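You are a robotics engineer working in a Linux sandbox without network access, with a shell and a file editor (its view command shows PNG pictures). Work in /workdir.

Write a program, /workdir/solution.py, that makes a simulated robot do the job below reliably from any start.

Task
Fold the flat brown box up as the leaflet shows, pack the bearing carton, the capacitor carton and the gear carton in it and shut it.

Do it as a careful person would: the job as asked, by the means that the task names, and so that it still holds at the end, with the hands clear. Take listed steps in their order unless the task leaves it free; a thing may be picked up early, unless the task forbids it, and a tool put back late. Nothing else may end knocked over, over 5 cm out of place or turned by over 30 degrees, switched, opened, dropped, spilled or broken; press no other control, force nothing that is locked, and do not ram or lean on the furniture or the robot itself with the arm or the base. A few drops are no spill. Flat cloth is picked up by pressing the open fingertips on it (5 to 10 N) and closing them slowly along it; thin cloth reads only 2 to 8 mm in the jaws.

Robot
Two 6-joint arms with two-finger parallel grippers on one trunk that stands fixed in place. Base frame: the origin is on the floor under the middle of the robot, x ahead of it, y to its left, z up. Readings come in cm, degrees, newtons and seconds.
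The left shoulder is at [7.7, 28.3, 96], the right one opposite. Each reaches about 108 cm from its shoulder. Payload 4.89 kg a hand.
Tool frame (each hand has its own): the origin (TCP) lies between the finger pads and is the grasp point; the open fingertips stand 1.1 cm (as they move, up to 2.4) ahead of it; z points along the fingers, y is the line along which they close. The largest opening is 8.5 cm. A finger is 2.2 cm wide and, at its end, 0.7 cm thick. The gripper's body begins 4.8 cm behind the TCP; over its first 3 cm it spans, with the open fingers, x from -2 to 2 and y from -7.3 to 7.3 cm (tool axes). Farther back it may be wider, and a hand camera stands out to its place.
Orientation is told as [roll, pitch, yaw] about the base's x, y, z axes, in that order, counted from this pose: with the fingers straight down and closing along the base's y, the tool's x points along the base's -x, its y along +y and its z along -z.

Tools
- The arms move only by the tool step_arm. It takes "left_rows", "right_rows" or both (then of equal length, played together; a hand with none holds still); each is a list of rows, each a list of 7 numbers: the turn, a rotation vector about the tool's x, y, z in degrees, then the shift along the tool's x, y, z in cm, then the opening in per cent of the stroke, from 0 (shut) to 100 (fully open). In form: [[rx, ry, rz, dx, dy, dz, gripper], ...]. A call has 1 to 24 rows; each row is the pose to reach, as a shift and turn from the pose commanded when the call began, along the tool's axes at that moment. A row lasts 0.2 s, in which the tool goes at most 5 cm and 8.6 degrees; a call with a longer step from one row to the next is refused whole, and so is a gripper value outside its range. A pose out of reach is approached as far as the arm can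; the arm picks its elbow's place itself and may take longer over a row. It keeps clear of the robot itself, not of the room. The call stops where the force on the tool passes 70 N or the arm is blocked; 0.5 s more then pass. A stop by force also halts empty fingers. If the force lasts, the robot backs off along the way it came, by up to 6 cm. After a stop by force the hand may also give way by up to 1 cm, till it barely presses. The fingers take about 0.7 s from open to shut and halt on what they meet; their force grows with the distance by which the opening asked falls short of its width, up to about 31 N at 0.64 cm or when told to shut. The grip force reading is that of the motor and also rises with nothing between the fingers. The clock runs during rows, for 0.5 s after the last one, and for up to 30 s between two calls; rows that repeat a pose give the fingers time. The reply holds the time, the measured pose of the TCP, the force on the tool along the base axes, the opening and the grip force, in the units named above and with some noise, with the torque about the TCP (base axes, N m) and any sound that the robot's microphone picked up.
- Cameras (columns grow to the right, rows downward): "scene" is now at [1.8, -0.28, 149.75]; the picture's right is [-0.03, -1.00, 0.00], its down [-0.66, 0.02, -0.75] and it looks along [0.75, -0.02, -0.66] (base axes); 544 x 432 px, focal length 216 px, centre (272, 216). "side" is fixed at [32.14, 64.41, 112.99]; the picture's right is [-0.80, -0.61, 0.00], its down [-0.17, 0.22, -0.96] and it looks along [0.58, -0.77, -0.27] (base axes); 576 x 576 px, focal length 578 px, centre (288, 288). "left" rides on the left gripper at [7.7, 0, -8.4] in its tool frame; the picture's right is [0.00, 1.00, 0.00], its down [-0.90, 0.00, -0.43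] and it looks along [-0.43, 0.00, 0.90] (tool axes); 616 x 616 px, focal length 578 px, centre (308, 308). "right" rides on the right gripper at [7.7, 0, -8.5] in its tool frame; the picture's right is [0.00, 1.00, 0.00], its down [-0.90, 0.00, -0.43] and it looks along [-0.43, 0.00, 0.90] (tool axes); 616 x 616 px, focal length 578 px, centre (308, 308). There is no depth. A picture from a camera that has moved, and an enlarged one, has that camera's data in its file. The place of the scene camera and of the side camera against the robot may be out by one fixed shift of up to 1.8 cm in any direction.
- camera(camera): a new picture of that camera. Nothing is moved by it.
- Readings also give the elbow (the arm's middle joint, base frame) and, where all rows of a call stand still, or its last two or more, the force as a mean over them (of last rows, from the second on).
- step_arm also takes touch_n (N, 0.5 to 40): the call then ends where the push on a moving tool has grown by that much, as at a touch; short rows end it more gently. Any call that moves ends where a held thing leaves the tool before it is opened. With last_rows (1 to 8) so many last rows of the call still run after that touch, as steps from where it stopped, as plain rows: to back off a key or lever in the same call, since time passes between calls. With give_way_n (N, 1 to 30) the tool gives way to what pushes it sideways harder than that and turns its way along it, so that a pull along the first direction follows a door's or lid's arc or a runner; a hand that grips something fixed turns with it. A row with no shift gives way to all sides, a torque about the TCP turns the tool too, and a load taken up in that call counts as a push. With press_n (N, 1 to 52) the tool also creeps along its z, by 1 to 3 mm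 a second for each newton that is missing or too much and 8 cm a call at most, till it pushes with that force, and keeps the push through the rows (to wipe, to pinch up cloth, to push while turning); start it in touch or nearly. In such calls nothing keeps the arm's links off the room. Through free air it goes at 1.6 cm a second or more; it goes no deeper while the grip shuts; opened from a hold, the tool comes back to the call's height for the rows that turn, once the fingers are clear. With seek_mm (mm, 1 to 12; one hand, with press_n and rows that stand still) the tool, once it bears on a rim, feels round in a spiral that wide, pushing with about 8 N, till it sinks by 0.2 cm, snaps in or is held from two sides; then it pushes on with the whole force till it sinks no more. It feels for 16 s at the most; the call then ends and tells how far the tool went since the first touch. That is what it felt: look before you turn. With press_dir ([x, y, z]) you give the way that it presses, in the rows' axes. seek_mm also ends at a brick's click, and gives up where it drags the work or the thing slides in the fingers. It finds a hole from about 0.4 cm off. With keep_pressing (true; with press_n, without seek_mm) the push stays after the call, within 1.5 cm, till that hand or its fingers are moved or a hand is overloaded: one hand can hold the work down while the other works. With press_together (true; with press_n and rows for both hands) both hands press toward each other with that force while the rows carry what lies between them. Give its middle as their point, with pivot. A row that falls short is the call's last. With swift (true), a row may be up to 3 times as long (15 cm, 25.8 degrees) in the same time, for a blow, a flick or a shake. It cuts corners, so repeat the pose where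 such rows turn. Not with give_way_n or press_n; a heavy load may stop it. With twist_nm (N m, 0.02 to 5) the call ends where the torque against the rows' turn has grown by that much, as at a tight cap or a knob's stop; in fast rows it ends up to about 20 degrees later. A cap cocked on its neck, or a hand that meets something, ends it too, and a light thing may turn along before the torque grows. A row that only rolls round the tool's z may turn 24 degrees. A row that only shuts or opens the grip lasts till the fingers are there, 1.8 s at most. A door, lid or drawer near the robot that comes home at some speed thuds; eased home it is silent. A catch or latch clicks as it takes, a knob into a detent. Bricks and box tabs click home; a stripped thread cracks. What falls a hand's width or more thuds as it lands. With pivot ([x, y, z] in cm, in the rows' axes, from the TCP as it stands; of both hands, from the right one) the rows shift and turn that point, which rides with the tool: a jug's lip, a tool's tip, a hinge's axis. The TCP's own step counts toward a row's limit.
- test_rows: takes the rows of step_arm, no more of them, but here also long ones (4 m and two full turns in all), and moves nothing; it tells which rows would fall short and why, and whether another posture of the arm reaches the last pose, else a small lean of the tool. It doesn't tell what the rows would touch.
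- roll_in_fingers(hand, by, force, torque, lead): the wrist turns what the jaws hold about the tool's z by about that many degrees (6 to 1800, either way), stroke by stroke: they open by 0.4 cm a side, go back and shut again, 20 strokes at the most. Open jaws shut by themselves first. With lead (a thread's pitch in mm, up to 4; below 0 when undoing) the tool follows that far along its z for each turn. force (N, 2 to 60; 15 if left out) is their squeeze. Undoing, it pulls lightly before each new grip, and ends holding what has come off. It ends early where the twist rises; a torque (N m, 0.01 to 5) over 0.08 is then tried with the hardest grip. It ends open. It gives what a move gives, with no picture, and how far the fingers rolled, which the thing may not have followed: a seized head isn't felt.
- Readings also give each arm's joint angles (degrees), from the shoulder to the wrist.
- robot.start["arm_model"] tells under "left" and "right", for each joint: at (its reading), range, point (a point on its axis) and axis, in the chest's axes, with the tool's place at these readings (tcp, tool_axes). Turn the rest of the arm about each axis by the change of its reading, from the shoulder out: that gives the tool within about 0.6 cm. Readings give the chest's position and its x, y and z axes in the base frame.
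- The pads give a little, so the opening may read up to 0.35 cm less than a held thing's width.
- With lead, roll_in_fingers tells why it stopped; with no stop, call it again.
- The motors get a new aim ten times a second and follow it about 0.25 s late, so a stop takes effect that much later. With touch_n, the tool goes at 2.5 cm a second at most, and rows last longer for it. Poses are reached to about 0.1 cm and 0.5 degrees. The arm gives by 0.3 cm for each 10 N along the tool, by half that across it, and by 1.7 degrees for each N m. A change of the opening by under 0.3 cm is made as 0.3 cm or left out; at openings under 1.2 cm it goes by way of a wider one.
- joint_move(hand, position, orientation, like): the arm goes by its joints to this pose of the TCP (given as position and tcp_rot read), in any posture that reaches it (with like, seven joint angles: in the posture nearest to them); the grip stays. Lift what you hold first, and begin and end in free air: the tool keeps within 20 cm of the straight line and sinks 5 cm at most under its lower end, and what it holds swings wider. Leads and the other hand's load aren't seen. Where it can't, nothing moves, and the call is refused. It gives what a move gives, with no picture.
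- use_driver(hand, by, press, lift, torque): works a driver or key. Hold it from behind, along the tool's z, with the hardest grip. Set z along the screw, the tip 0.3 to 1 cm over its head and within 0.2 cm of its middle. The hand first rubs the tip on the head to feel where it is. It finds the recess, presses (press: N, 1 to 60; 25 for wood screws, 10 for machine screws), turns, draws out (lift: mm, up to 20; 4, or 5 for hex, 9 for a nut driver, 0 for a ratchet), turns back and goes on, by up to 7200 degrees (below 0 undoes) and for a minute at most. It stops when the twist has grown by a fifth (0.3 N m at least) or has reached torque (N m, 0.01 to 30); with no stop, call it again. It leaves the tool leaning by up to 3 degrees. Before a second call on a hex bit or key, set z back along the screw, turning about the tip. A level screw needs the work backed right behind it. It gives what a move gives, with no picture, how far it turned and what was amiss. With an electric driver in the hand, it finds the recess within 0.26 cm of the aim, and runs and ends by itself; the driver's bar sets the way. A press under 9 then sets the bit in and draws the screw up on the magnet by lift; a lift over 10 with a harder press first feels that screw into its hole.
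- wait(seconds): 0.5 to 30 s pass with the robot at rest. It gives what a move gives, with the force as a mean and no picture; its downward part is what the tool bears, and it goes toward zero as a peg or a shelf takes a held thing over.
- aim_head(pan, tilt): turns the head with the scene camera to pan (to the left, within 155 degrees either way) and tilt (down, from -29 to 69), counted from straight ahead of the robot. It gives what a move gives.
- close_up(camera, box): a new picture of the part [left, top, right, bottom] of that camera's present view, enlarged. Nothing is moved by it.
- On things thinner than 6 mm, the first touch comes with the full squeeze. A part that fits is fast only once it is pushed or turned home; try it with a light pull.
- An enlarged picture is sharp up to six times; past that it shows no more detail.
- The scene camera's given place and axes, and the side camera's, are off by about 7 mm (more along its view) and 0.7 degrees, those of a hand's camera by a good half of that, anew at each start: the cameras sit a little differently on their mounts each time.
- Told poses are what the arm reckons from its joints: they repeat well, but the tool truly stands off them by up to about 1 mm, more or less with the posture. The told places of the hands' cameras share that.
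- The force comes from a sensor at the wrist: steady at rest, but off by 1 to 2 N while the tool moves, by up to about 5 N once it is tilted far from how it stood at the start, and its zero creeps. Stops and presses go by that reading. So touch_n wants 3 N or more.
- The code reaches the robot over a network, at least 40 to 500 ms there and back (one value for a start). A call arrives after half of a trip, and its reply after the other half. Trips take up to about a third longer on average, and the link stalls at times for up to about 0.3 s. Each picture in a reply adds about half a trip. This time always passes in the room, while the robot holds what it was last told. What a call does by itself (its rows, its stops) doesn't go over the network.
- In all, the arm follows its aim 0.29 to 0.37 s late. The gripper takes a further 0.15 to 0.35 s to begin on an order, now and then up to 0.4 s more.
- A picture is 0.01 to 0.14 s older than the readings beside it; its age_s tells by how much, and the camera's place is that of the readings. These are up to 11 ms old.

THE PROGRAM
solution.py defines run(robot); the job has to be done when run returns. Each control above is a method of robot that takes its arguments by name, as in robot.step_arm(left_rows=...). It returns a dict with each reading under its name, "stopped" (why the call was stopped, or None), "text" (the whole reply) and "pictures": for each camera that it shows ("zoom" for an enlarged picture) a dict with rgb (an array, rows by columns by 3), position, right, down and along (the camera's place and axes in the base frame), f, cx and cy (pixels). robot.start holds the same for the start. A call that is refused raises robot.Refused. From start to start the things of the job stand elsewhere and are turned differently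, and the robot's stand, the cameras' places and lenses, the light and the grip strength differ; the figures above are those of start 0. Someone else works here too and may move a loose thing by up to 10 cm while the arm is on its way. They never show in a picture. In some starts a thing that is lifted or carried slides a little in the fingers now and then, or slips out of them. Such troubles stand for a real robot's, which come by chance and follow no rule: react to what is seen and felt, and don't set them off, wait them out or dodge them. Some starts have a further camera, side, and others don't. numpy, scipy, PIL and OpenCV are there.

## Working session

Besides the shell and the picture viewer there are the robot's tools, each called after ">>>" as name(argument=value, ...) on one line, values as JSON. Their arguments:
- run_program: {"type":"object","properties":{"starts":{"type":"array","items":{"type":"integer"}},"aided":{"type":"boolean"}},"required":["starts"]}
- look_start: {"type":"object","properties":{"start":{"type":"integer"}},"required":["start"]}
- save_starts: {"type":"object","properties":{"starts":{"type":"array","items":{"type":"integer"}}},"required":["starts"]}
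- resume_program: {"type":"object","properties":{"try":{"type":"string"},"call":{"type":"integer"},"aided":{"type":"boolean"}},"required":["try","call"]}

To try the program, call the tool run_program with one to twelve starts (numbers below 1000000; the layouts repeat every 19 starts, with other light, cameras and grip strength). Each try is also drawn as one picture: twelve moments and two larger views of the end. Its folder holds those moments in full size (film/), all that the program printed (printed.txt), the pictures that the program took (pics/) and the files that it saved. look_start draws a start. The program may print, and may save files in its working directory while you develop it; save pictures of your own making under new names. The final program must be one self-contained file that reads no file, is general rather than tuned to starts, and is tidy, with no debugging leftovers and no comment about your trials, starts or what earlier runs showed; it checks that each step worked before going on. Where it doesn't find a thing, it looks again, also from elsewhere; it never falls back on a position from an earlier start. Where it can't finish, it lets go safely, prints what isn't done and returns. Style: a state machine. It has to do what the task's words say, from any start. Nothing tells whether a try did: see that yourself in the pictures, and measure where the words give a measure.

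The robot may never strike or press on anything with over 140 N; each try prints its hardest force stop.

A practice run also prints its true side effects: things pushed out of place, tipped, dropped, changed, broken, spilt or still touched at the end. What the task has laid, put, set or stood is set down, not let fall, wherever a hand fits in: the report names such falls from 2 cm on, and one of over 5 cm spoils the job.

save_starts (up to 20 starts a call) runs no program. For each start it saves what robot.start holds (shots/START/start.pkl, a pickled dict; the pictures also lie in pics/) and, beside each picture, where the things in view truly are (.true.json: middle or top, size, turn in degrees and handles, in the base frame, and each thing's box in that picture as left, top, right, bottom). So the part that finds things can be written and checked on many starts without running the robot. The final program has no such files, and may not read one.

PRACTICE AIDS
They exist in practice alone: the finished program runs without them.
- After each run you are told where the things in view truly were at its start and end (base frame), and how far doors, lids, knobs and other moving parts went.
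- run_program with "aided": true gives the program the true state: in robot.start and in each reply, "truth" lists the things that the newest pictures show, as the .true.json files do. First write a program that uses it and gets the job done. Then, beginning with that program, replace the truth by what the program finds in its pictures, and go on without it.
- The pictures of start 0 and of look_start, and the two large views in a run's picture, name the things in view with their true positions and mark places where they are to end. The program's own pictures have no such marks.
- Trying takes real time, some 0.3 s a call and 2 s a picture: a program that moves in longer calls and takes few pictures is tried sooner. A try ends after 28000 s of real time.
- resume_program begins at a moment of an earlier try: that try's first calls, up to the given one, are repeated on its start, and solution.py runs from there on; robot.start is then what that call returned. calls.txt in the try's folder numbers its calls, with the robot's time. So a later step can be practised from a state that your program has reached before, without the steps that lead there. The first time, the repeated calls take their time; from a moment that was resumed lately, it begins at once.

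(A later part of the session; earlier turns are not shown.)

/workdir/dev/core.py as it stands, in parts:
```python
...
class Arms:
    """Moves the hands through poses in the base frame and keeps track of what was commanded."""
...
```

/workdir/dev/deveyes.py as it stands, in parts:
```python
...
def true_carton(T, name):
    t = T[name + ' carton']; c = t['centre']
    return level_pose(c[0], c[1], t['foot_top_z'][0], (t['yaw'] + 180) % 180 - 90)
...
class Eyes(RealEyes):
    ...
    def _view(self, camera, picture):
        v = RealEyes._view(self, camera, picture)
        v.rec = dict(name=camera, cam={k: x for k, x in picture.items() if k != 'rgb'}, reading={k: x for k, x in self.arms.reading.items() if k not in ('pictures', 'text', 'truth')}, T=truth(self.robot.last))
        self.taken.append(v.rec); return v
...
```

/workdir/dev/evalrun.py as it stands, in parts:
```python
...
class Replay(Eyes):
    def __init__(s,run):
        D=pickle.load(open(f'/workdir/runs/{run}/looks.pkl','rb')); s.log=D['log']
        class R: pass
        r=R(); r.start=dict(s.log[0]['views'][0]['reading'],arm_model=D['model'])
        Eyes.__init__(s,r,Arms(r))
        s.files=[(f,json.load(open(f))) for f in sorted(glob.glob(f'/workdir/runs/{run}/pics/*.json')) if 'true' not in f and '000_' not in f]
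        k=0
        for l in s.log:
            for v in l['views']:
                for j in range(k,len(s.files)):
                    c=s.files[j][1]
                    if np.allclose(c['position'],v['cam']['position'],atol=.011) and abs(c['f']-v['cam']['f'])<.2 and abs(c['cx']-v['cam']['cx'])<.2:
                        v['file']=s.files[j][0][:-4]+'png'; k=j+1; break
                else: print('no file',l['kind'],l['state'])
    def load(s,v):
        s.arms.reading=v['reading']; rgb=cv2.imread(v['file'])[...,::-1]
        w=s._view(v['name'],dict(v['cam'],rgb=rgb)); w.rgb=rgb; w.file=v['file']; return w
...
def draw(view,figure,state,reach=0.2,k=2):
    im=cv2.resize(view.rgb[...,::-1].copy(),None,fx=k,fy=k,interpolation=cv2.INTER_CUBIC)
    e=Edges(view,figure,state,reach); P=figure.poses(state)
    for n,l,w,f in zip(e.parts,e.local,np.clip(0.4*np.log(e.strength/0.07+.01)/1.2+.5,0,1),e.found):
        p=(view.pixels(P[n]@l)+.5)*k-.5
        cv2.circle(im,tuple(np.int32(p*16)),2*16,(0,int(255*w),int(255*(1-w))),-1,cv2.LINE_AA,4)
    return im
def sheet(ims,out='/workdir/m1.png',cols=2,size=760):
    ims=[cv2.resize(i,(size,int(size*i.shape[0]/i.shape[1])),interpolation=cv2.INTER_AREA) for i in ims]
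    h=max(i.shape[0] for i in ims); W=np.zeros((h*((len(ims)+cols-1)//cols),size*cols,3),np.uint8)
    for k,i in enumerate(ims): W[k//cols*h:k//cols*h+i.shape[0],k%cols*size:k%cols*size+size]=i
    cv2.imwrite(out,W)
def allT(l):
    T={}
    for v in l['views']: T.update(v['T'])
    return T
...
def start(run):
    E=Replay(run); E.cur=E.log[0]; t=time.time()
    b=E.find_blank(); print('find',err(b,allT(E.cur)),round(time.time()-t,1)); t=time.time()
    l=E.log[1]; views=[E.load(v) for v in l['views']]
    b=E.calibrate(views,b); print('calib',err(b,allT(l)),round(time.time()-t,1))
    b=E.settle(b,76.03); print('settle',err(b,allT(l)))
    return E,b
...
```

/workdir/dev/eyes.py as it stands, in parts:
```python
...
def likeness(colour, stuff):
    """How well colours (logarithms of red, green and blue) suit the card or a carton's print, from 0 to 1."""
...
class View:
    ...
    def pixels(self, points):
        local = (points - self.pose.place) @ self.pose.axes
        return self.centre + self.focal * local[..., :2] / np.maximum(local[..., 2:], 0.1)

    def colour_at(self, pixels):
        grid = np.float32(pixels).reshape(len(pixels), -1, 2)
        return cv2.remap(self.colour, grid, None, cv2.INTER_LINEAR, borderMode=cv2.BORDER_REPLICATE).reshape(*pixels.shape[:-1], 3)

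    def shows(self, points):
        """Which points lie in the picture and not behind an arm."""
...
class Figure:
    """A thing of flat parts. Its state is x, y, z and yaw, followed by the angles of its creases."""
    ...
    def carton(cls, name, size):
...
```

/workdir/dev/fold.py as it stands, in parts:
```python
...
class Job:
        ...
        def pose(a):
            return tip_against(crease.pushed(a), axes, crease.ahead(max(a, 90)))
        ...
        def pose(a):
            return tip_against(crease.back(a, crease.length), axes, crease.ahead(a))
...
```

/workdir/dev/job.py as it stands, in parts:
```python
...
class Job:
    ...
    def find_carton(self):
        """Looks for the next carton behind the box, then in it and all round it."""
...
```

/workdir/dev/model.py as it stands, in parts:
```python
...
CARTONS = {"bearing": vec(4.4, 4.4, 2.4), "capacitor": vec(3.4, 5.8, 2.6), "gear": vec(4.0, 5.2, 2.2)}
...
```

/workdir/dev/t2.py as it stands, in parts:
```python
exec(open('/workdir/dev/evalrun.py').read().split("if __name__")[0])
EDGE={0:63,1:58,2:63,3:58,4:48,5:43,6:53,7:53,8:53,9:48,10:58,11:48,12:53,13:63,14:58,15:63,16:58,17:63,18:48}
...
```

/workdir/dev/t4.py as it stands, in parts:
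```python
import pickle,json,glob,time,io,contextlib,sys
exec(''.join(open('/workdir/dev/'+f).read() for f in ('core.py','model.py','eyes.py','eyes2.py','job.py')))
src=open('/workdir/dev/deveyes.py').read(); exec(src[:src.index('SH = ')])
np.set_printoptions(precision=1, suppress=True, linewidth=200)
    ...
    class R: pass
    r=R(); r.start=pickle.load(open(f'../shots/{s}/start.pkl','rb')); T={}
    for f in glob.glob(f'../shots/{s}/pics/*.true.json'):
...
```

```bash
cd /workdir; for s in 0 4 13 18; do echo "--- $s"; grep -E "Trouble|NOTE|calib |found|squeezed|carton#|gripped|^over|^down" runs/031_start$s/printed.txt | cut -c1-200 | grep -v "heard: click" ; done | head -150
```

```text
--- 0
     found [81.48  0.69 77.11] -19.1 err[0.48 0.39 1.11] -0.12
     calib [81.    0.35 75.83] -18.9 err[-0.    0.05 -0.17] -0.17
squeezed -0.05 0.20309339690413805 t=37.7 | l tip[ 0.02 19.19  0.01] e[ 0.01 -0.01  0.01] F[ 0.48  2.53 -0.12] g0.0 | r tip[ -0.04 -33.37   0.13] e[-0.03 -0.06  0.03] F[-0.16 -1.95  0.17] g0.0
   NOTE 303.1 ['stopped in row 7 (left hand): the held thing left the tool; the commanded pose is now the measured one']
Trouble with raising the back wall: the back wall stands at 30 degrees.
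Trouble with raising the back wall: the back wall stands at 36 degrees.
Trouble with raising the back wall: the back wall stands at 38 degrees.
     carton#28 bearing m0.84 q1.00 [100.71  10.94  76.  ] -5 [4.4 4.4 2.4] true[100.8  11.   76. ] -5 tilt 0
     carton#29 capacitor m0.84 q1.00 [99.78  1.77 75.99] -13 [3.4 5.8 2.6] true[99.9  1.7 76. ] -13 tilt 0
     carton#30 gear m0.73 q1.00 [97.77 -7.88 75.96] -2 [4.  5.2 2.2] true[97.9 -7.9 76. ] -1 tilt 0
     carton#31 bearing m0.81 q1.00 [100.7   11.02  76.  ] -6 [4.4 4.4 2.4] true[100.8  11.   76. ] -5 tilt 0
gripped t=749.5 | l tip[28.49 -4.97  0.7 ] e[ 0.04 -0.04  0.04] F[ 0.71 -0.32  0.67] g4.4
over t=757.8 | l tip[-4.41 -0.34  6.46] e[ 0.07 -0.14  0.01] F[ 0.2 -0.3  0.1] g4.4
down t=762.9 | l tip[-4.42 -0.35  1.06] e[ 0.06 -0.15  0.  ] F[ 1.29 -0.91  1.2 ] g4.4
     carton#33 bearing m0.91 q1.00 [67.83 15.37 76.29] 1 [4.4 4.4 2.4] true[67.9 15.3 76.3] 1 tilt 0
     carton#34 capacitor m0.85 q1.00 [99.77  1.76 76.  ] -13 [3.4 5.8 2.6] true[99.9  1.7 76. ] -13 tilt 0
     carton#35 gear m0.71 q1.00 [97.74 -7.88 75.96] -1 [4.  5.2 2.2] true[97.9 -7.9 76. ] -1 tilt 0
     carton#36 capacitor m0.85 q1.00 [99.8   1.79 75.95] -14 [3.4 5.8 2.6] true[99.9  1.7 76. ] -13 tilt 0
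gripped t=791.1 | l tip[ 27.69 -13.99   0.58] e[ 0.04  0.14 -0.04] F[ 0.29 -1.1   2.14] g5.81
over t=798.2 | l tip[ 0.82 -0.13  6.35] e[-0.02  0.07 -0.06] F[ 0.29 -0.8   0.3 ] g5.81
down t=803.2 | l tip[ 0.86 -0.09  1.02] e[0.02 0.11 0.  ] F[ 1.09 -1.11  1.4 ] g5.81
     carton#38 bearing m0.89 q1.00 [67.88 15.36 76.29] 1 [4.4 4.4 2.4] true[67.9 15.3 76.3] 1 tilt 0
     carton#39 capacitor m0.73 q1.00 [73.15 15.69 76.23] 1 [2.6 5.8 3.4] true[73.  15.6 76.3] 1 tilt 0
     carton#40 gear m0.72 q1.00 [97.76 -7.87 75.97] -2 [4.  5.2 2.2] true[97.9 -7.9 76. ] -1 tilt 0
   NOTE 820.7 ['right hand out of reach, approached as far as the arm can: row 11 (row 11: joint 3 at its end (1 is at the shoulder); short by 0.8 cm and 0.0 degrees)']
     carton#41 gear m0.68 q1.00 [97.89 -7.79 75.95] -1 [4.  5.2 2.2] true[97.9 -7.9 76. ] -1 tilt 0
gripped t=831.9 | r tip[ 25.56 -23.49   0.6 ] e[0.09 0.06 0.11] F[ 0.04 -1.66  0.15] g5.22
over t=839.5 | r tip[ 5.48 -0.19  6.53] e[ 0.   -0.    0.21] F[ 0.69 -1.21 -0.1 ] g5.22
down t=844.8 | r tip[ 5.53 -0.17  0.89] e[0.05 0.02 0.  ] F[ 0.49 -0.9   1.1 ] g5.22
     carton#43 bearing m0.93 q1.00 [67.88 15.38 76.29] 1 [4.4 4.4 2.4] true[67.9 15.3 76.3] 1 tilt 0
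     carton#44 capacitor m0.73 q1.00 [73.17 15.67 76.25] 0 [2.6 5.8 3.4] true[73.  15.6 76.3] 1 tilt 0
     carton#45 gear m0.73 q0.75 [77.58 15.46 76.31] 0 [2.2 5.2 4. ] true[77.7 15.4 76.3] 0 tilt 0
--- 4
     found [66.55  3.29 74.59] 1.2 err[ 0.95 -1.01 -1.41] 0.18
     calib [65.52  4.35 76.04] 1.1 err[-0.08  0.05  0.04] -0.01
squeezed -0.05 0.3283743598841182 t=36.1 | l tip[-0.03 19.26  0.1 ] e[-0.03  0.06  0.  ] F[-0.87  2.46 -0.51] g0.0 | r tip[  0.01 -33.37  -0.02] e[ 0.01 -0.06 -0.02] F[ 0.01 -2.35 -0.39] g0.0
Trouble with raising the back wall: the back wall stands at 30 degrees.
Trouble with raising the back wall: the back wall stands at 36 degrees.
Trouble with raising the back wall: the back wall stands at 38 degrees.
     carton#28 bearing m0.78 q0.92 [85.57 19.93 76.  ] 7 [4.4 4.4 2.4] true[85.7 20.1 76. ] 9 tilt 0
     carton#29 capacitor m0.87 q1.00 [83.03 11.2  76.  ] 15 [3.4 5.8 2.6] true[83.1 11.3 76. ] 14 tilt 0
     carton#30 gear m0.88 q1.00 [84.94  1.62 76.  ] -1 [4.  5.2 2.2] true[85.1  1.7 76. ] -1 tilt 0
     carton#31 bearing m0.81 q1.00 [85.66 20.11 75.97] 9 [4.4 4.4 2.4] true[85.7 20.1 76. ] 9 tilt 0
gripped t=730.3 | l tip[26.27  3.98  0.3 ] e[ 0.08 -0.    0.1 ] F[-0.6   1.1   0.23] g4.4
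over t=737.3 | l tip[-4.84 -0.18  6.04] e[0.06 0.01 0.  ] F[-0.37  0.91 -0.5 ] g4.4
down t=742.2 | l tip[-4.78 -0.19  0.62] e[0.12 0.01 0.  ] F[-0.59  0.42  0.2 ] g4.4
     carton#33 bearing m0.92 q1.00 [54.7  14.92 76.3 ] 1 [4.4 4.4 2.4] true[54.8 14.9 76.3] 1 tilt 0
     carton#34 capacitor m0.89 q1.00 [83.03 11.22 76.01] 15 [3.4 5.8 2.6] true[83.1 11.3 76. ] 14 tilt 0
     carton#35 gear m0.87 q1.00 [84.95  1.63 76.01] -1 [4.  5.2 2.2] true[85.1  1.7 76. ] -1 tilt 0
     carton#36 capacitor m0.84 q1.00 [83.11 11.32 75.96] 14 [3.4 5.8 2.6] true[83.1 11.3 76. ] 14 tilt 0
gripped t=766.7 | l tip[23.44 -4.53  0.14] e[0.07 0.04 0.08] F[-0.93  0.33  0.19] g5.81
over t=771.4 | l tip[ 0.25 -0.2   5.88] e[ 0.05  0.   -0.03] F[-0.58  0.62 -0.3 ] g5.81
down t=776.4 | l tip[ 0.28 -0.19  0.46] e[0.08 0.01 0.  ] F[-0.47  0.91  0.1 ] g5.81
     carton#38 bearing m0.90 q1.00 [54.69 14.93 76.31] 1 [4.4 4.4 2.4] true[54.8 14.9 76.3] 1 tilt 0
     carton#39 capacitor m0.77 q1.00 [59.94 15.09 76.25] 2 [2.6 5.8 3.4] true[59.9 15.  76.3] 2 tilt 0
     carton#40 gear m0.88 q1.00 [84.97  1.63 76.01] -1 [4.  5.2 2.2] true[85.1  1.7 76. ] -1 tilt 0
   NOTE 789.0 ['left hand out of reach, approached as far as the arm can: row 4 (row 4: joint 3 at its end (1 is at the shoulder); short by 0.7 cm and 1.0 degrees)']
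     carton#41 gear m0.70 q1.00 [85.05  1.69 75.93] -2 [4.  5.2 2.2] true[85.1  1.7 76. ] -1 tilt 0
gripped t=799.9 | l tip[ 24.99 -14.29   0.03] e[-0.02 -0.01  0.15] F[-1.39 -0.42  2.05] g4.05
Trouble with picking the cartons: the gear carton is not in the jaws.
     carton#43 gear m0.86 q1.00 [87.25 10.04 75.98] -4 [4.  5.2 2.2] true[87.4 10.1 76. ] -4 tilt 0
     carton#44 gear m0.81 q1.00 [87.32 10.15 75.92] -3 [4.  5.2 2.2] true[87.4 10.1 76. ] -4 tilt 0
gripped t=835.0 | l tip[27.53 -5.8   0.12] e[-0.01  0.07  0.05] F[0.15 0.39 0.56] g5.19
over t=840.4 | l tip[ 5.12 -0.07  5.99] e[0.03 0.12 0.03] F[-0.87  1.03 -0.2 ] g5.19
down t=845.4 | l tip[ 5.11 -0.07  0.43] e[-0.    0.13  0.  ] F[-0.88  0.73  1.3 ] g5.19
     carton#46 bearing m0.91 q1.00 [54.74 14.93 76.31] 1 [4.4 4.4 2.4] true[54.8 14.9 76.3] 1 tilt 0
     carton#47 capacitor m0.78 q1.00 [60.   15.11 76.25] 1 [2.6 5.8 3.4] true[59.9 15.  76.3] 2 tilt 0
     carton#48 gear m0.70 q0.80 [64.64 15.27 76.31] 2 [2.2 5.2 4. ] true[64.7 15.3 76.3] 1 tilt 0
--- 13
     found [79.12 -6.67 76.67] 9.6 err[-0.58  1.63  0.67] 0.57
     calib [79.72 -8.23 76.06] 9.2 err[0.02 0.07 0.06] 0.09
squeezed 0.0 0.563577760510153 t=37.4 | l tip[-0.01 19.26  0.07] e[-0.01  0.01  0.03] F[-0.54  3.42  0.58] g0.0 | r tip[  0.07 -33.39   0.01] e[ 0.07 -0.04 -0.04] F[-0.08 -2.22 -0.26] g0.0
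   NOTE 307.5 ['stopped in row 7 (left hand): the held thing left the tool; the commanded pose is now the measured one']
Trouble with raising the back wall: the back wall stands at 33 degrees.
Trouble with raising the back wall: the back wall stands at 36 degrees.
Trouble with raising the back wall: the back wall stands at 38 degrees.
     carton#28 bearing m0.84 q1.00 [99.36  7.48 76.06] -19 [4.4 4.4 2.4] true[99.4  7.5 76. ] -20 tilt 0
     carton#29 capacitor m0.87 q1.00 [98.27 -4.85 76.02] 7 [3.4 5.8 2.6] true[98.3 -4.8 76. ] 8 tilt 0
     carton#30 gear m0.77 q1.00 [100.5  -16.57  76.  ] -11 [4.  5.2 2.2] true[100.5 -16.6  76. ] -11 tilt 0
     carton#31 bearing m0.83 q1.00 [99.3   7.48 76.03] -19 [4.4 4.4 2.4] true[99.4  7.5 76. ] -20 tilt 0
gripped t=760.7 | l tip[26.28 -8.96  0.62] e[ 0.07 -0.03 -0.01] F[-0.05 -0.34  0.44] g4.42
over t=768.1 | l tip[-4.39 -0.18  6.37] e[ 0.1   0.02 -0.09] F[ 0.79 -0.52 -0.8 ] g4.42
down t=773.4 | l tip[-4.36 -0.16  0.92] e[0.12 0.04 0.  ] F[-0.18  0.61  1.6 ] g4.42
     carton#33 bearing m0.86 q1.00 [68.5  15.22 76.35] 2 [4.4 4.4 2.4] true[68.6 15.2 76.3] 1 tilt 0
     carton#34 capacitor m0.83 q1.00 [98.29 -4.86 76.01] 7 [3.4 5.8 2.6] true[98.3 -4.8 76. ] 8 tilt 0
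     carton#35 gear m0.77 q1.00 [100.52 -16.6   76.01] -12 [4.  5.2 2.2] true[100.5 -16.6  76. ] -11 tilt 0
     carton#36 capacitor m0.86 q1.00 [98.46 -4.8  76.02] 8 [3.4 5.8 2.6] true[98.3 -4.8 76. ] 8 tilt 0
gripped t=804.1 | r tip[ 24.97 -20.76   0.44] e[-0.03  0.01 -0.06] F[-0.3   1.08  1.1 ] g5.79
over t=812.0 | r tip[ 0.75 -0.12  6.35] e[0.09 0.08 0.02] F[-0.07  0.8   0.1 ] g5.79
down t=816.1 | r tip[ 0.74 -0.1   2.33] e[0.08 0.1  0.  ] F[0.03 0.8  2.  ] g5.79
     carton#38 bearing m0.89 q1.00 [68.5  15.25 76.36] 2 [4.4 4.4 2.4] true[68.6 15.3 76.3] 1 tilt 0
     carton#39 capacitor m0.74 q1.00 [73.85 15.12 76.29] 1 [2.6 5.8 3.4] true[73.7 15.1 76.3] 1 tilt 0
     carton#40 gear m0.78 q1.00 [100.5  -16.57  76.02] -12 [4.  5.2 2.2] true[100.5 -16.6  76. ] -11 tilt 0
   NOTE 838.2 ['right hand out of reach, approached as far as the arm can: row 10 (row 10: joint 3 at its end (1 is at the shoulder); short by 1.2 cm and 1.0 degrees)']
     carton#41 gear m0.66 q1.00 [100.57 -16.62  76.03] -11 [4.  5.2 2.2] true[100.5 -16.6  76. ] -11 tilt 0
gripped t=850.2 | r tip[ 26.51 -32.91   0.53] e[-0.04 -0.03  0.03] F[-0.3   0.6   1.23] g5.18
over t=859.0 | r tip[ 5.52 -0.22  6.25] e[ 0.04 -0.01 -0.07] F[-0.49  0.32  0.  ] g5.18
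down t=864.3 | r tip[ 5.56 -0.21  0.84] e[ 0.07 -0.    0.  ] F[-0.18  0.51  2.2 ] g5.18
     carton#43 bearing m0.92 q1.00 [68.52 15.25 76.34] 2 [4.4 4.4 2.4] true[68.6 15.3 76.3] 1 tilt 0
     carton#44 capacitor m0.75 q1.00 [73.87 15.12 76.31] 1 [2.6 5.8 3.4] true[73.7 15.1 76.3] 1 tilt 0
     carton#45 gear m0.73 q0.80 [78.29 15.18 76.36] 1 [2.2 5.2 4. ] true[78.4 15.2 76.3] 2 tilt 0
--- 18
     found [69.8  -6.81 76.48] 6.1 err[1.3  1.29 0.48] -0.13
     calib [68.6  -8.08 76.1 ] 6.1 err[0.1  0.02 0.1 ] -0.19
squeezed -0.10000000000000002 0.3865526916975836 t=36.3 | l tip[ 0.   19.25  0.03] e[ 0.    0.09 -0.05] F[0.27 2.98 0.22] g0.0 | r tip[ -0.03 -33.3   -0.01] e[-0.02 -0.04 -0.03] F[-0.31 -2.87  0.43] g
Trouble with folding the lid's flap and wings: the far wing stands at -1 degrees.
Trouble with raising the back wall: the back wall stands at 33 degrees.
Trouble with raising the back wall: the back wall stands at 36 degrees.
     carton#28 bearing m0.82 q1.00 [84.96  5.92 76.03] -8 [4.4 4.4 2.4] true[84.8  6.1 76. ] -8 tilt 0
     carton#29 capacitor m0.91 q1.00 [86.05 -7.34 75.98] 3 [3.4 5.8 2.6] true[86.  -7.2 76. ] 2 tilt 0
     carton#30 gear m0.31 q0.00 NONE true[ 85.3 -15.   76. ] 0 tilt 0
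     carton#31 bearing m0.77 q1.00 [84.9   5.95 76.01] -9 [4.4 4.4 2.4] true[84.8  6.1 76. ] -8 tilt 0
gripped t=710.0 | l tip[ 24.65 -10.69   0.23] e[ 0.09  0.06 -0.02] F[-0.74 -0.2   0.86] g4.46
over t=716.8 | l tip[-4.79 -0.18  6.01] e[ 0.1   0.01 -0.04] F[-0.82 -0.68 -0.5 ] g4.46
down t=721.7 | l tip[-4.73 -0.18  0.57] e[0.16 0.02 0.  ] F[-0.21 -0.19  0.8 ] g4.46
     carton#33 bearing m0.93 q1.00 [55.12 15.75 76.32] 2 [4.4 4.4 2.4] true[55.1 15.8 76.3] 2 tilt 0
     carton#34 capacitor m0.90 q1.00 [86.07 -7.33 75.98] 3 [3.4 5.8 2.6] true[86.  -7.2 76. ] 2 tilt 0
     carton#35 gear m0.29 q1.00 NONE true[ 85.3 -15.   76. ] 0 tilt 0
   NOTE 733.6 ['left hand out of reach, approached as far as the arm can: row 5 (row 5: joint 3 at its end (1 is at the shoulder); short by 2.1 cm and 1.0 degrees)']
     carton#36 capacitor m0.79 q1.00 [85.88 -7.28 75.96] 2 [2.6 5.8 3.4] true[86.  -7.2 76. ] 2 tilt 0
Trouble with picking the cartons: the capacitor carton has been moved.
     carton#38 capacitor m0.91 q1.00 [86.07 -7.31 76.  ] 3 [3.4 5.8 2.6] true[86.  -7.2 76. ] 2 tilt 0
     carton#39 gear m0.55 q1.00 [ 85.33 -15.1   75.98] -1 [4.  5.2 2.2] true[ 85.3 -15.   76. ] 0 tilt 0
   NOTE 764.6 ['left hand out of reach, approached as far as the arm can: row 5 (row 5: joint 3 at its end (1 is at the shoulder); short by 1.8 cm and 1.0 degrees)']
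     carton#40 capacitor m0.80 q0.95 [85.88 -7.28 75.97] 2 [2.6 5.8 3.4] true[86.  -7.2 76. ] 2 tilt 0
Trouble with picking the cartons: the capacitor carton has been moved.
     carton#42 capacitor m0.91 q1.00 [86.05 -7.33 75.97] 3 [3.4 5.8 2.6] true[86.  -7.2 76. ] 2 tilt 0
     carton#43 gear m0.29 q0.04 NONE true[ 85.3 -15.   76. ] 0 tilt 0
   NOTE 793.7 ['left hand out of reach, approached as far as the arm can: row 5 (row 5: joint 3 at its end (1 is at the shoulder); short by 2.1 cm and 1.0 degrees)']
     carton#44 capacitor m0.80 q0.95 [85.87 -7.27 75.95] 2 [2.6 5.8 3.4] true[86.  -7.2 76. ] 2 tilt 0
Trouble with picking the cartons: the capacitor carton has been moved.
     carton#46 capacitor m0.91 q1.00 [86.05 -7.3  75.98] 1 [3.4 5.8 2.6] true[86.  -7.2 76. ] 2 tilt 0
     carton#47 gear m0.31 q1.00 NONE true[ 85.3 -15.   76. ] 0 tilt 0
   NOTE 822.8 ['left hand out of reach, approached as far as the arm can: row 5 (row 5: joint 3 at its end (1 is at the shoulder); short by 1.8 cm and 1.0 degrees)']
     carton#48 capacitor m0.78 q1.00 [85.89 -7.31 75.95] 1 [2.6 5.8 3.4] true[86.  -7.2 76. ] 2 tilt 0
Trouble with picking the cartons: the capacitor carton has been moved.
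     carton#50 capacitor m0.88 q1.00 [86.06 -7.3  75.99] 3 [3.4 5.8 2.6] true[86.  -7.2 76. ] 2 tilt 0
     carton#51 gear m0.42 q1.00 [ 85.33 -15.09  75.97] -1 [4.  5.2 2.2] true[ 85.3 -15.   76. ] 0 tilt 0
   NOTE 852.9 ['left hand out of reach, approached as far as the arm can: row 5 (row 5: joint 3 at its end (1 is at the shoulder); short by 1.8 cm and 1.0 degrees)']
     carton#52 capacitor m0.80 q0.95 [85.9  -7.28 75.94] 1 [2.6 5.8 3.4] true[86.  -7.2 76. ] 2 tilt 0
Trouble with picking the cartons: the capacitor carton has been moved.
     carton#54 capacitor m0.91 q0.91 [85.93 -7.31 76.03] 2 [2.6 5.8 3.4] true[86.  -7.2 76. ] 2 tilt 0
     carton#55 gear m0.27 q1.00 NONE true[ 85.3 -15.   76. ] 0 tilt 0
   NOTE 882.1 ['left hand out of reach, approached as far as the arm can: row 5 (row 5: joint 3 at its end (1 is at the shoulder); short by 1.9 cm and 1.0 degrees)']
     carton#56 capacitor m0.83 q0.95 [85.85 -7.29 76.01] 1 [2.6 5.8 3.4] true[86.  -7.2 76. ] 2 tilt 0
gripped t=895.2 | l tip[ 25.54 -24.23   0.37] e[ 0.22 -0.19  0.08] F[-0.32 -0.34  0.2 ] g5.81
over t=902.9 | l tip[ 0.55 -0.31  5.86] e[ 0.13 -0.11 -0.23] F[-0.51 -0.49  0.4 ] g5.81
down t=907.5 | l tip[ 0.71 -0.29  0.72] e[ 0.28 -0.08  0.  ] F[ 0.19 -0.31  1.5 ] g5.81
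     carton#58 bearing m0.92 q1.00 [55.15 15.79 76.32] 3 [4.4 4.4 2.4] true[55.1 15.8 76.3] 2 tilt 0
```

View /workdir/runs/031_start18/film.png

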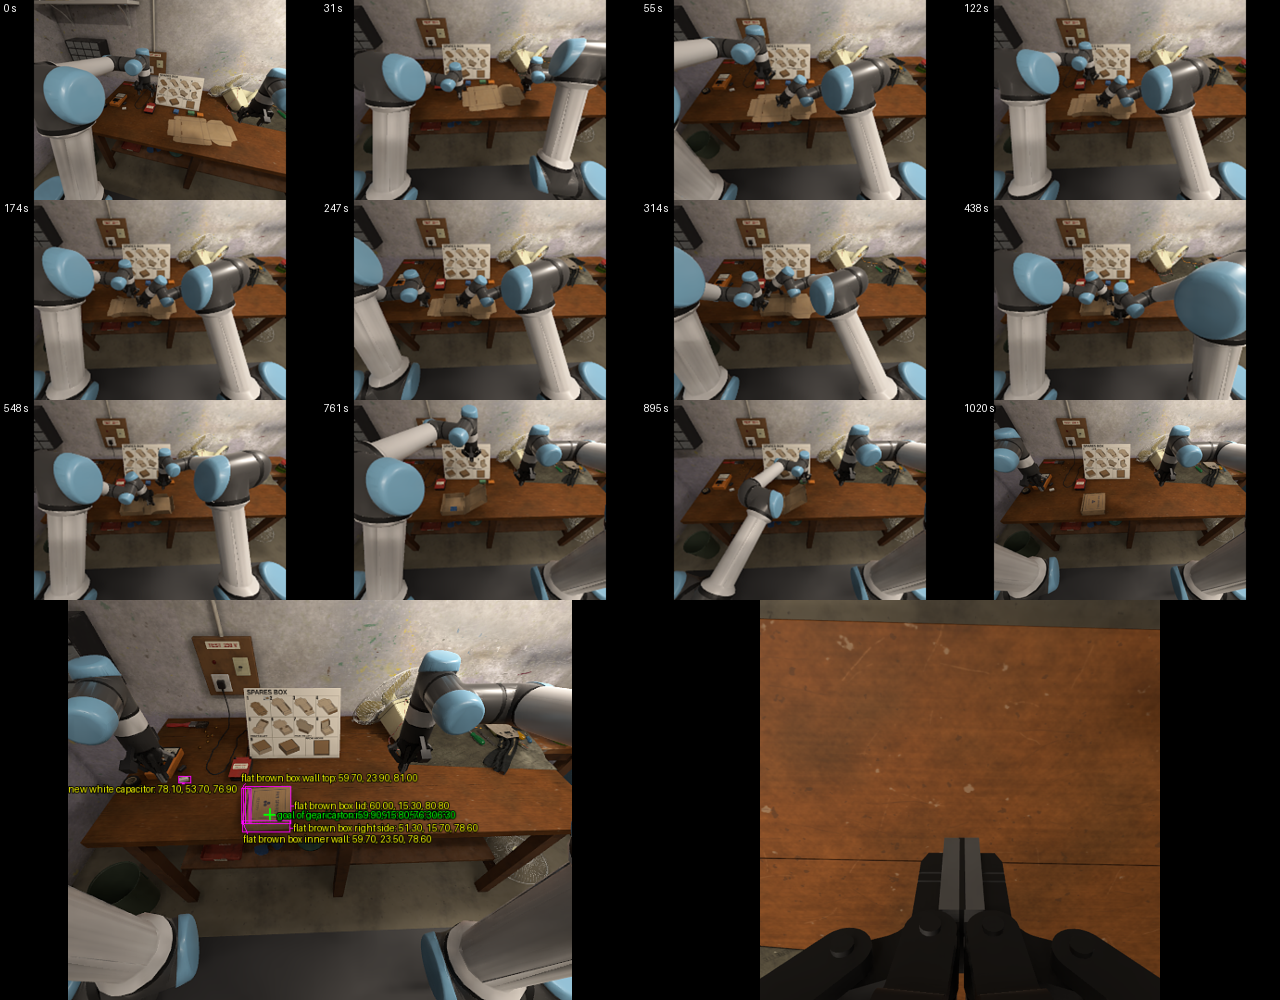

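```bash
cd /workdir/dev; grep -A4 "over t=812" ../runs/031_start13/printed.txt | cut -c1-330; grep -A2 "down t=816" ../runs/031_start13/printed.txt | cut -c1-330; grep -B12 "gripped t=804" ../runs/031_start13/printed.txt | grep -E "plan|carry"; grep carry ../runs/031_start13/printed.txt; grep -B6 -A8 "far wing stands" ../runs/031_start18/printed.txt | cut -c1-250
cat > t5.py <<'E'
exec(open('/workdir/dev/evalrun.py').read().split("if __name__")[0])
import sys
ims=[]
for arg in sys.argv[1:]:
    run,_,idx=arg.partition(':'); E=Replay(run); idx=[int(i) for i in idx.split(',')] if idx else None
    for i,l in enumerate(E.log):
        if l['kind']!='carton' or (idx and i not in idx): continue
        E.mounts,E.tints=l['mounts'],l['tints']; v=E.load(l['views'][0]); T=allT(l); n=l['name']
        c=E.find_carton(n,v,l['middle'],l['half'],l['nearest']); r=E.report
        t=true_carton(T,n) if n+' carton' in T else None
        bad=c is None or (c.size!=CARTONS[n]).any() or r[0]<0.55
        if idx or bad: print(run,i,n[:4],'NONE' if c is None else (f'{c.pose.place-t.place} {(c.pose.yaw-t.yaw+45)%90-45:.1f}' if t else '')+f' {c.size}',f'm{r[0]:.2f} q{r[2]:.2f}',np.array(r[1]))
        if idx:
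            at=t.place if t else r[3][:3]
            im=draw(v,Figure.carton(n,r[4]),r[3],k=2); p=np.int32(2*v.pixels(at+Z)); h=int(2*5*v.focal/np.linalg.norm(at-v.pose.place))
            im=np.pad(im,((h,h),(h,h),(0,0))); ims.append(im[max(0,p[1]):p[1]+2*h,max(0,p[0]):p[0]+2*h])
if ims: sheet(ims,cols=4,size=330)
E
python3 - <<'E'
s=open('/workdir/dev/evalrun.py').read()
s=s.replace("""                for j in range(k,len(s.files)):""","""                for j in range(max(0,k-1),len(s.files)):""")
open('/workdir/dev/evalrun.py','w').write(s)
E
python3 t5.py 031_start18:30,35,36,39,54,64,65 031_start0:45
```

```text
over t=812.0 | r tip[ 0.75 -0.12  6.35] e[0.09 0.08 0.02] F[-0.07  0.8   0.1 ] g5.79
     >  box[0.06 0.09 0.04] yaw 2.0 tilt 0 nS=89 fS=89 nFE=90 fFE=90 nBE=91 fBE=92 FW=89 WT=88 IW=91 BW=38 unseen:FLAP,nW,fW bear[-4.64  0.25  1.44] 1 t0 capa[ 0.05 -0.11  6.04] 2 t19 gear[ 26.21 -32.67   1.04] -11 t0
     >  box[0.06 0.09 0.04] yaw 2.0 tilt 0 nS=89 fS=89 nFE=90 fFE=90 nBE=91 fBE=92 FW=89 WT=88 IW=91 BW=38 unseen:FLAP,nW,fW bear[-4.64  0.25  1.44] 1 t0 capa[ 0.05 -0.11  6.04] 2 t18 gear[ 26.21 -32.67   1.04] -11 t0
down t=816.1 | r tip[ 0.74 -0.1   2.33] e[0.08 0.1  0.  ] F[0.03 0.8  2.  ] g5.79
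     >  box[0.06 0.09 0.04] yaw 2.0 tilt 0 nS=89 fS=89 nFE=90 fFE=90 nBE=91 fBE=92 FW=89 WT=88 IW=91 BW=38 unseen:FLAP,nW,fW bear[-4.64  0.25  1.44] 1 t0 capa[ 0.05 -0.11  2.04] 2 t18 gear[ 26.21 -32.67   1.04] -11 t0
down t=816.1 | r tip[ 0.74 -0.1   2.33] e[0.08 0.1  0.  ] F[0.03 0.8  2.  ] g5.79
     >  box[0.06 0.09 0.04] yaw 2.0 tilt 0 nS=89 fS=89 nFE=90 fFE=90 nBE=91 fBE=92 FW=89 WT=88 IW=91 BW=38 unseen:FLAP,nW,fW bear[-4.64  0.25  1.44] 1 t0 capa[ 0.05 -0.11  2.04] 2 t18 gear[ 26.21 -32.67   1.04] -11 t0
== check_carton 820.2
   plan right 0 7 21 -0.5 48
   carry [np.float64(3.24)]
   carry [np.float64(0.51), np.float64(0.42), np.float64(3.25)]
   carry [-inf, np.float64(0.67), -inf, np.float64(2.68)]
     look#17 [59.76 16.22 76.01] 1.2 err[ 0.16 -0.08  0.01] -0.47 q0.33 0.40 nwg=19/18  0.8s
swept t=463.2 | r tip[ -6.85 -22.86   1.23] e[-0.09  0.12  0.12] F[-0.63  0.06  4.42] g0.0
     >  box[-0.15  0.08  0.19] yaw 2.0 tilt 0 nS=89 fS=89 nBE=91 fBE=92 WT=79 IW=100 FLAP=58 nW=158 unseen:nFE,fFE,FW
     look#18 [59.75 16.22 76.01] 1.2 err[ 0.15 -0.08  0.01] -0.49 q0.38 0.40 nwg=93/91  1.0s
edge t=482.1 | r tip[ 13.91 -19.39  -0.03] e[-0.    0.   -0.06] F[0.  0.2 2.3] g0.0
     look#19 [59.74 16.23 76.01] 1.2 err[ 0.14 -0.07  0.01] -0.50 q0.31 0.41 fwg=-1/0  1.0s
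Trouble with folding the lid's flap and wings: the far wing stands at -1 degrees.
== recover 487.0
     look#20 [59.56 16.39 76.01] 1.2 err[ 0.16 -0.01  0.01] -0.07 q0.27 0.35 bw=0/-0 fwg=-0  4.2s
== fold_lid_edges 495.3
edge t=525.9 | r tip[ 13.15 -19.27   0.02] e[-0.    0.12  0.02] F[2.   0.16 0.9 ] g0.0
     look#21 [59.65 16.36 76.01] 0.5 err[ 0.15 -0.04  0.01] -0.14 q0.30 0.41 fwg=18/21  0.9s
swept t=544.9 | r tip[  6.86 -22.89   1.3 ] e[0.1  0.11 0.2 ] F[-0.3   0.56  5.09] g0.0
     >  box[-0.15  0.05  0.19] yaw 1.0 tilt 0 nS=89 fS=89 nBE=91 fBE=92 WT=79 IW=100 FLAP=58 nW=91 fW=156 unseen:nFE,fFE,FW
     look#22 [59.75 16.35 76.01] 0.4 err[ 0.25 -0.05  0.01] -0.20 q0.40 0.39 fwg=90/90  1.0s
031_start18 30 gear NONE m0.31 q0.00 [ 2.3 -4.2 -2.9]
031_start18 35 gear NONE m0.29 q1.00 [20.2  4.4  7.2]
031_start18 36 capa [-0.14 -0.08 -0.03] -0.3 [2.6 5.8 3.4] m0.79 q0.95 [47.1 17.3 47.7]
031_start18 39 gear [ 0.03 -0.1  -0.02] -1.4 [4.  5.2 2.2] m0.55 q1.00 [21.   7.2 10. ]
031_start18 54 capa [-0.07 -0.11  0.03] 0.1 [2.6 5.8 3.4] m0.91 q0.91 [42.7 16.2 42.8]
031_start18 64 capa [ 0.24 -0.07 -0.06] -0.5 [2.6 5.8 3.4] m0.73 q1.00 [27.  15.3 36.4]
031_start18 65 gear [ 0.08 -0.08  0.  ] -1.0 [2.2 5.2 4. ] m0.76 q0.95 [29.7 22.2 36.3]
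031_start0 45 gear [-0.12  0.06  0.01] 0.2 [2.2 5.2 4. ] m0.73 q0.75 [33.8 22.9 35.4]
```

View /workdir/m1.png

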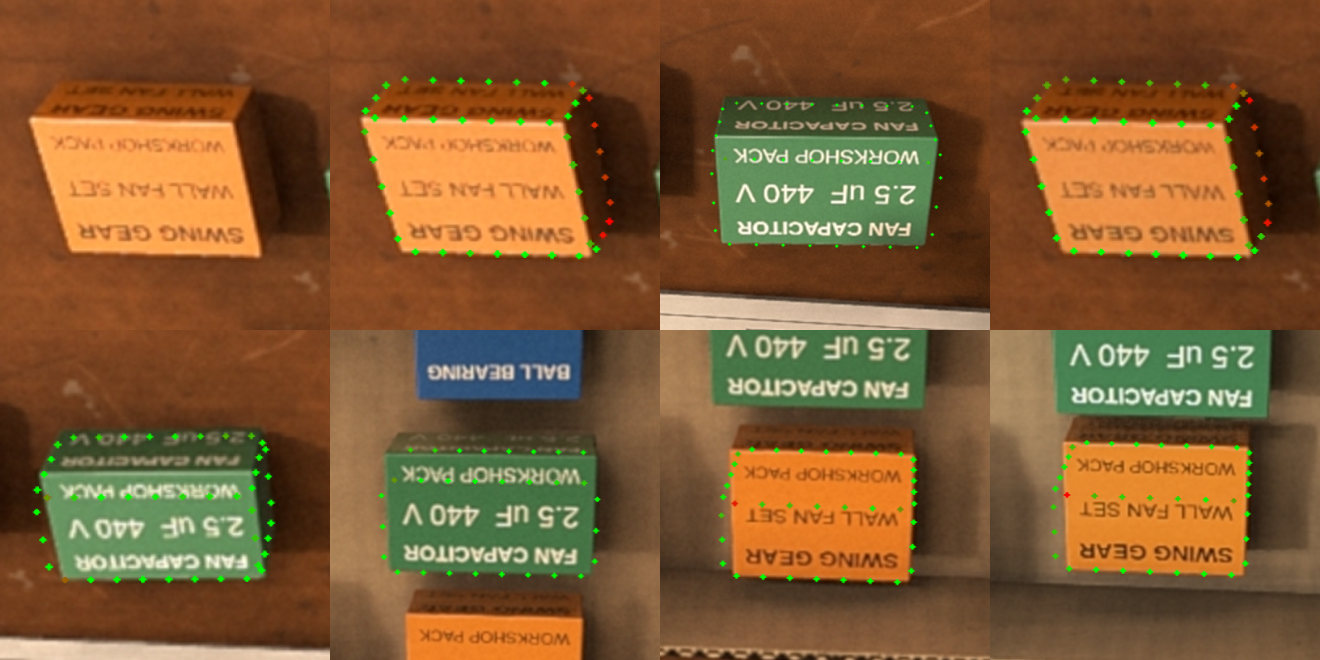

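>>> save_starts(starts=[100,101,102,103,104,105,106,107,108,109,110,111,112,113,114,115,116,117,118,119])

```text
shots/100: start.pkl, pics/000_scene.true.json, pics/000_right.true.json, pics/000_left.true.json, pics/000_side.true.json
shots/101: start.pkl, pics/000_scene.true.json, pics/000_right.true.json, pics/000_left.true.json, pics/000_side.true.json
shots/102: start.pkl, pics/000_scene.true.json, pics/000_right.true.json, pics/000_left.true.json, pics/000_side.true.json
shots/103: start.pkl, pics/000_scene.true.json, pics/000_right.true.json, pics/000_left.true.json, pics/000_side.true.json
shots/104: start.pkl, pics/000_scene.true.json, pics/000_right.true.json, pics/000_left.true.json, pics/000_side.true.json
shots/105: start.pkl, pics/000_scene.true.json, pics/000_right.true.json, pics/000_left.true.json, pics/000_side.true.json
shots/106: start.pkl, pics/000_scene.true.json, pics/000_right.true.json, pics/000_left.true.json, pics/000_side.true.json
shots/107: start.pkl, pics/000_scene.true.json, pics/000_right.true.json, pics/000_left.true.json, pics/000_side.true.json
shots/108: start.pkl, pics/000_scene.true.json, pics/000_right.true.json, pics/000_left.true.json, pics/000_side.true.json
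shots/109: start.pkl, pics/000_scene.true.json, pics/000_right.true.json, pics/000_left.true.json, pics/000_side.true.json
shots/110: start.pkl, pics/000_scene.true.json, pics/000_right.true.json, pics/000_left.true.json, pics/000_side.true.json
shots/111: start.pkl, pics/000_scene.true.json, pics/000_right.true.json, pics/000_left.true.json, pics/000_side.true.json
shots/112: start.pkl, pics/000_scene.true.json, pics/000_right.true.json, pics/000_left.true.json, pics/000_side.true.json
shots/113: start.pkl, pics/000_scene.true.json, pics/000_right.true.json, pics/000_left.true.json, pics/000_side.true.json
shots/114: start.pkl, pics/000_scene.true.json, pics/000_right.true.json, pics/000_left.true.json, pics/000_side.true.json
shots/115: start.pkl, pics/000_scene.true.json, pics/000_right.true.json, pics/000_left.true.json, pics/000_side.true.json
shots/116: start.pkl, pics/000_scene.true.json, pics/000_right.true.json, pics/000_left.true.json, pics/000_side.true.json
shots/117: start.pkl, pics/000_scene.true.json, pics/000_right.true.json, pics/000_left.true.json, pics/000_side.true.json
shots/118: start.pkl, pics/000_scene.true.json, pics/000_right.true.json, pics/000_left.true.json, pics/000_side.true.json
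shots/119: start.pkl, pics/000_scene.true.json, pics/000_right.true.json, pics/000_left.true.json, pics/000_side.true.json
```

```bash
cd /workdir/dev; cat > t6.py <<'E'
import pickle,json,glob,time,sys,os
exec(''.join(open('/workdir/dev/'+f).read() for f in ('core.py','model.py','eyes.py','eyes2.py')))
src=open('/workdir/dev/deveyes.py').read(); exec(src[:src.index('SH = ')])
np.set_printoptions(precision=2, suppress=True, linewidth=200)
rows={}
for s in [*range(19),*range(100,120)]:
    S=pickle.load(open(f'../shots/{s}/start.pkl','rb')); r=type('R',(),{'start':S}); E=Eyes(r,Arms(r))
    for cam in ('left','right','scene'):
        T={t['name']:t for t in json.load(open(f'../shots/{s}/pics/000_{cam}.true.json'))['things']}
        v=E._view(cam,S['pictures'][cam]); c=v.colour.reshape(-1,3)
        hue=(np.abs(c[:,1]-c[:,0]+0.6)<0.25)&(c[:,2]-c[:,0]<-0.8); bench=np.median(c[hue],axis=0)
        for n in CARTONS:
            if n+' carton' not in T: continue
            t=true_carton(T,n); k=0.2 if cam=='scene' else 0.35
            P=t@(np.array([(a,b,1) for a in np.linspace(-k,k,7) for b in np.linspace(-k,k,7)])*CARTONS[n])
            if not v.shows(P).all(): continue
            col=np.median(v.colour_at(v.pixels(P)),axis=0)
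            rows.setdefault((n,cam=='scene'),[]).append([col[0],col[1]-col[0],col[2]-col[0],bench[0],bench[1]-bench[0],bench[2]-bench[0],col[0]-bench[0],hue.mean(),likeness(col,n)])
for k,a in rows.items():
    a=np.array(a); print(k,len(a)); print(np.percentile(a,[0,10,50,90,100],axis=0))
E
python3 t6.py
```

```text
('bearing', True) 39
[[ 4.01 -0.19 -0.19  4.22 -0.53 -1.21 -0.33  0.08  0.  ]
 [ 4.17 -0.04  0.11  4.29 -0.52 -1.19 -0.29  0.1   0.  ]
 [ 4.34  0.21  0.45  4.45 -0.49 -1.14 -0.08  0.14  1.  ]
 [ 4.47  0.3   0.62  4.6  -0.44 -1.05  0.04  0.18  1.  ]
 [ 4.69  0.34  0.69  4.65 -0.4  -0.99  0.12  0.2   1.  ]]
('capacitor', True) 39
[[ 4.07 -0.1  -0.46  4.22 -0.53 -1.21 -0.36  0.08  0.  ]
 [ 4.23  0.03 -0.21  4.29 -0.52 -1.19 -0.2   0.1   0.  ]
 [ 4.52  0.25 -0.07  4.45 -0.49 -1.14  0.06  0.14  1.  ]
 [ 4.68  0.32  0.03  4.6  -0.44 -1.05  0.23  0.18  1.  ]
 [ 4.83  0.34  0.09  4.65 -0.4  -0.99  0.29  0.2   1.  ]]
('gear', True) 39
[[ 4.71 -0.66 -1.76  4.22 -0.53 -1.21  0.29  0.08  0.  ]
 [ 4.9  -0.55 -1.4   4.29 -0.52 -1.19  0.48  0.1   0.27]
 [ 5.18 -0.48 -1.19  4.45 -0.49 -1.14  0.73  0.14  1.  ]
 [ 5.36 -0.41 -1.02  4.6  -0.44 -1.05  0.91  0.18  1.  ]
 [ 5.46 -0.34 -0.83  4.65 -0.4  -0.99  0.99  0.2   1.  ]]
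('bearing', False) 9
[[ 4.5   0.26  0.51  4.68 -0.52 -1.16 -0.3   0.34  1.  ]
 [ 4.56  0.26  0.54  4.72 -0.51 -1.15 -0.25  0.41  1.  ]
 [ 4.6   0.31  0.59  4.8  -0.47 -1.1  -0.2   0.54  1.  ]
 [ 4.73  0.35  0.67  4.92 -0.44 -1.04 -0.1   0.68  1.  ]
 [ 4.93  0.37  0.69  5.06 -0.43 -1.   -0.09  0.69  1.  ]]
('capacitor', False) 1
[[ 4.93  0.27  0.02  4.68 -0.47 -1.09  0.25  0.34  1.  ]
 [ 4.93  0.27  0.02  4.68 -0.47 -1.09  0.25  0.34  1.  ]
 [ 4.93  0.27  0.02  4.68 -0.47 -1.09  0.25  0.34  1.  ]
 [ 4.93  0.27  0.02  4.68 -0.47 -1.09  0.25  0.34  1.  ]
 [ 4.93  0.27  0.02  4.68 -0.47 -1.09  0.25  0.34  1.  ]]
('gear', False) 8
[[ 5.21 -0.53 -1.4   4.6  -0.5  -1.16  0.53  0.27  0.99]
 [ 5.21 -0.52 -1.39  4.61 -0.48 -1.12  0.53  0.31  1.  ]
 [ 5.29 -0.47 -1.29  4.72 -0.46 -1.05  0.58  0.36  1.  ]
 [ 5.49 -0.44 -1.23  4.92 -0.43 -0.98  0.61  0.43  1.  ]
 [ 5.56 -0.4  -1.15  4.97 -0.42 -0.96  0.64  0.44  1.  ]]
```

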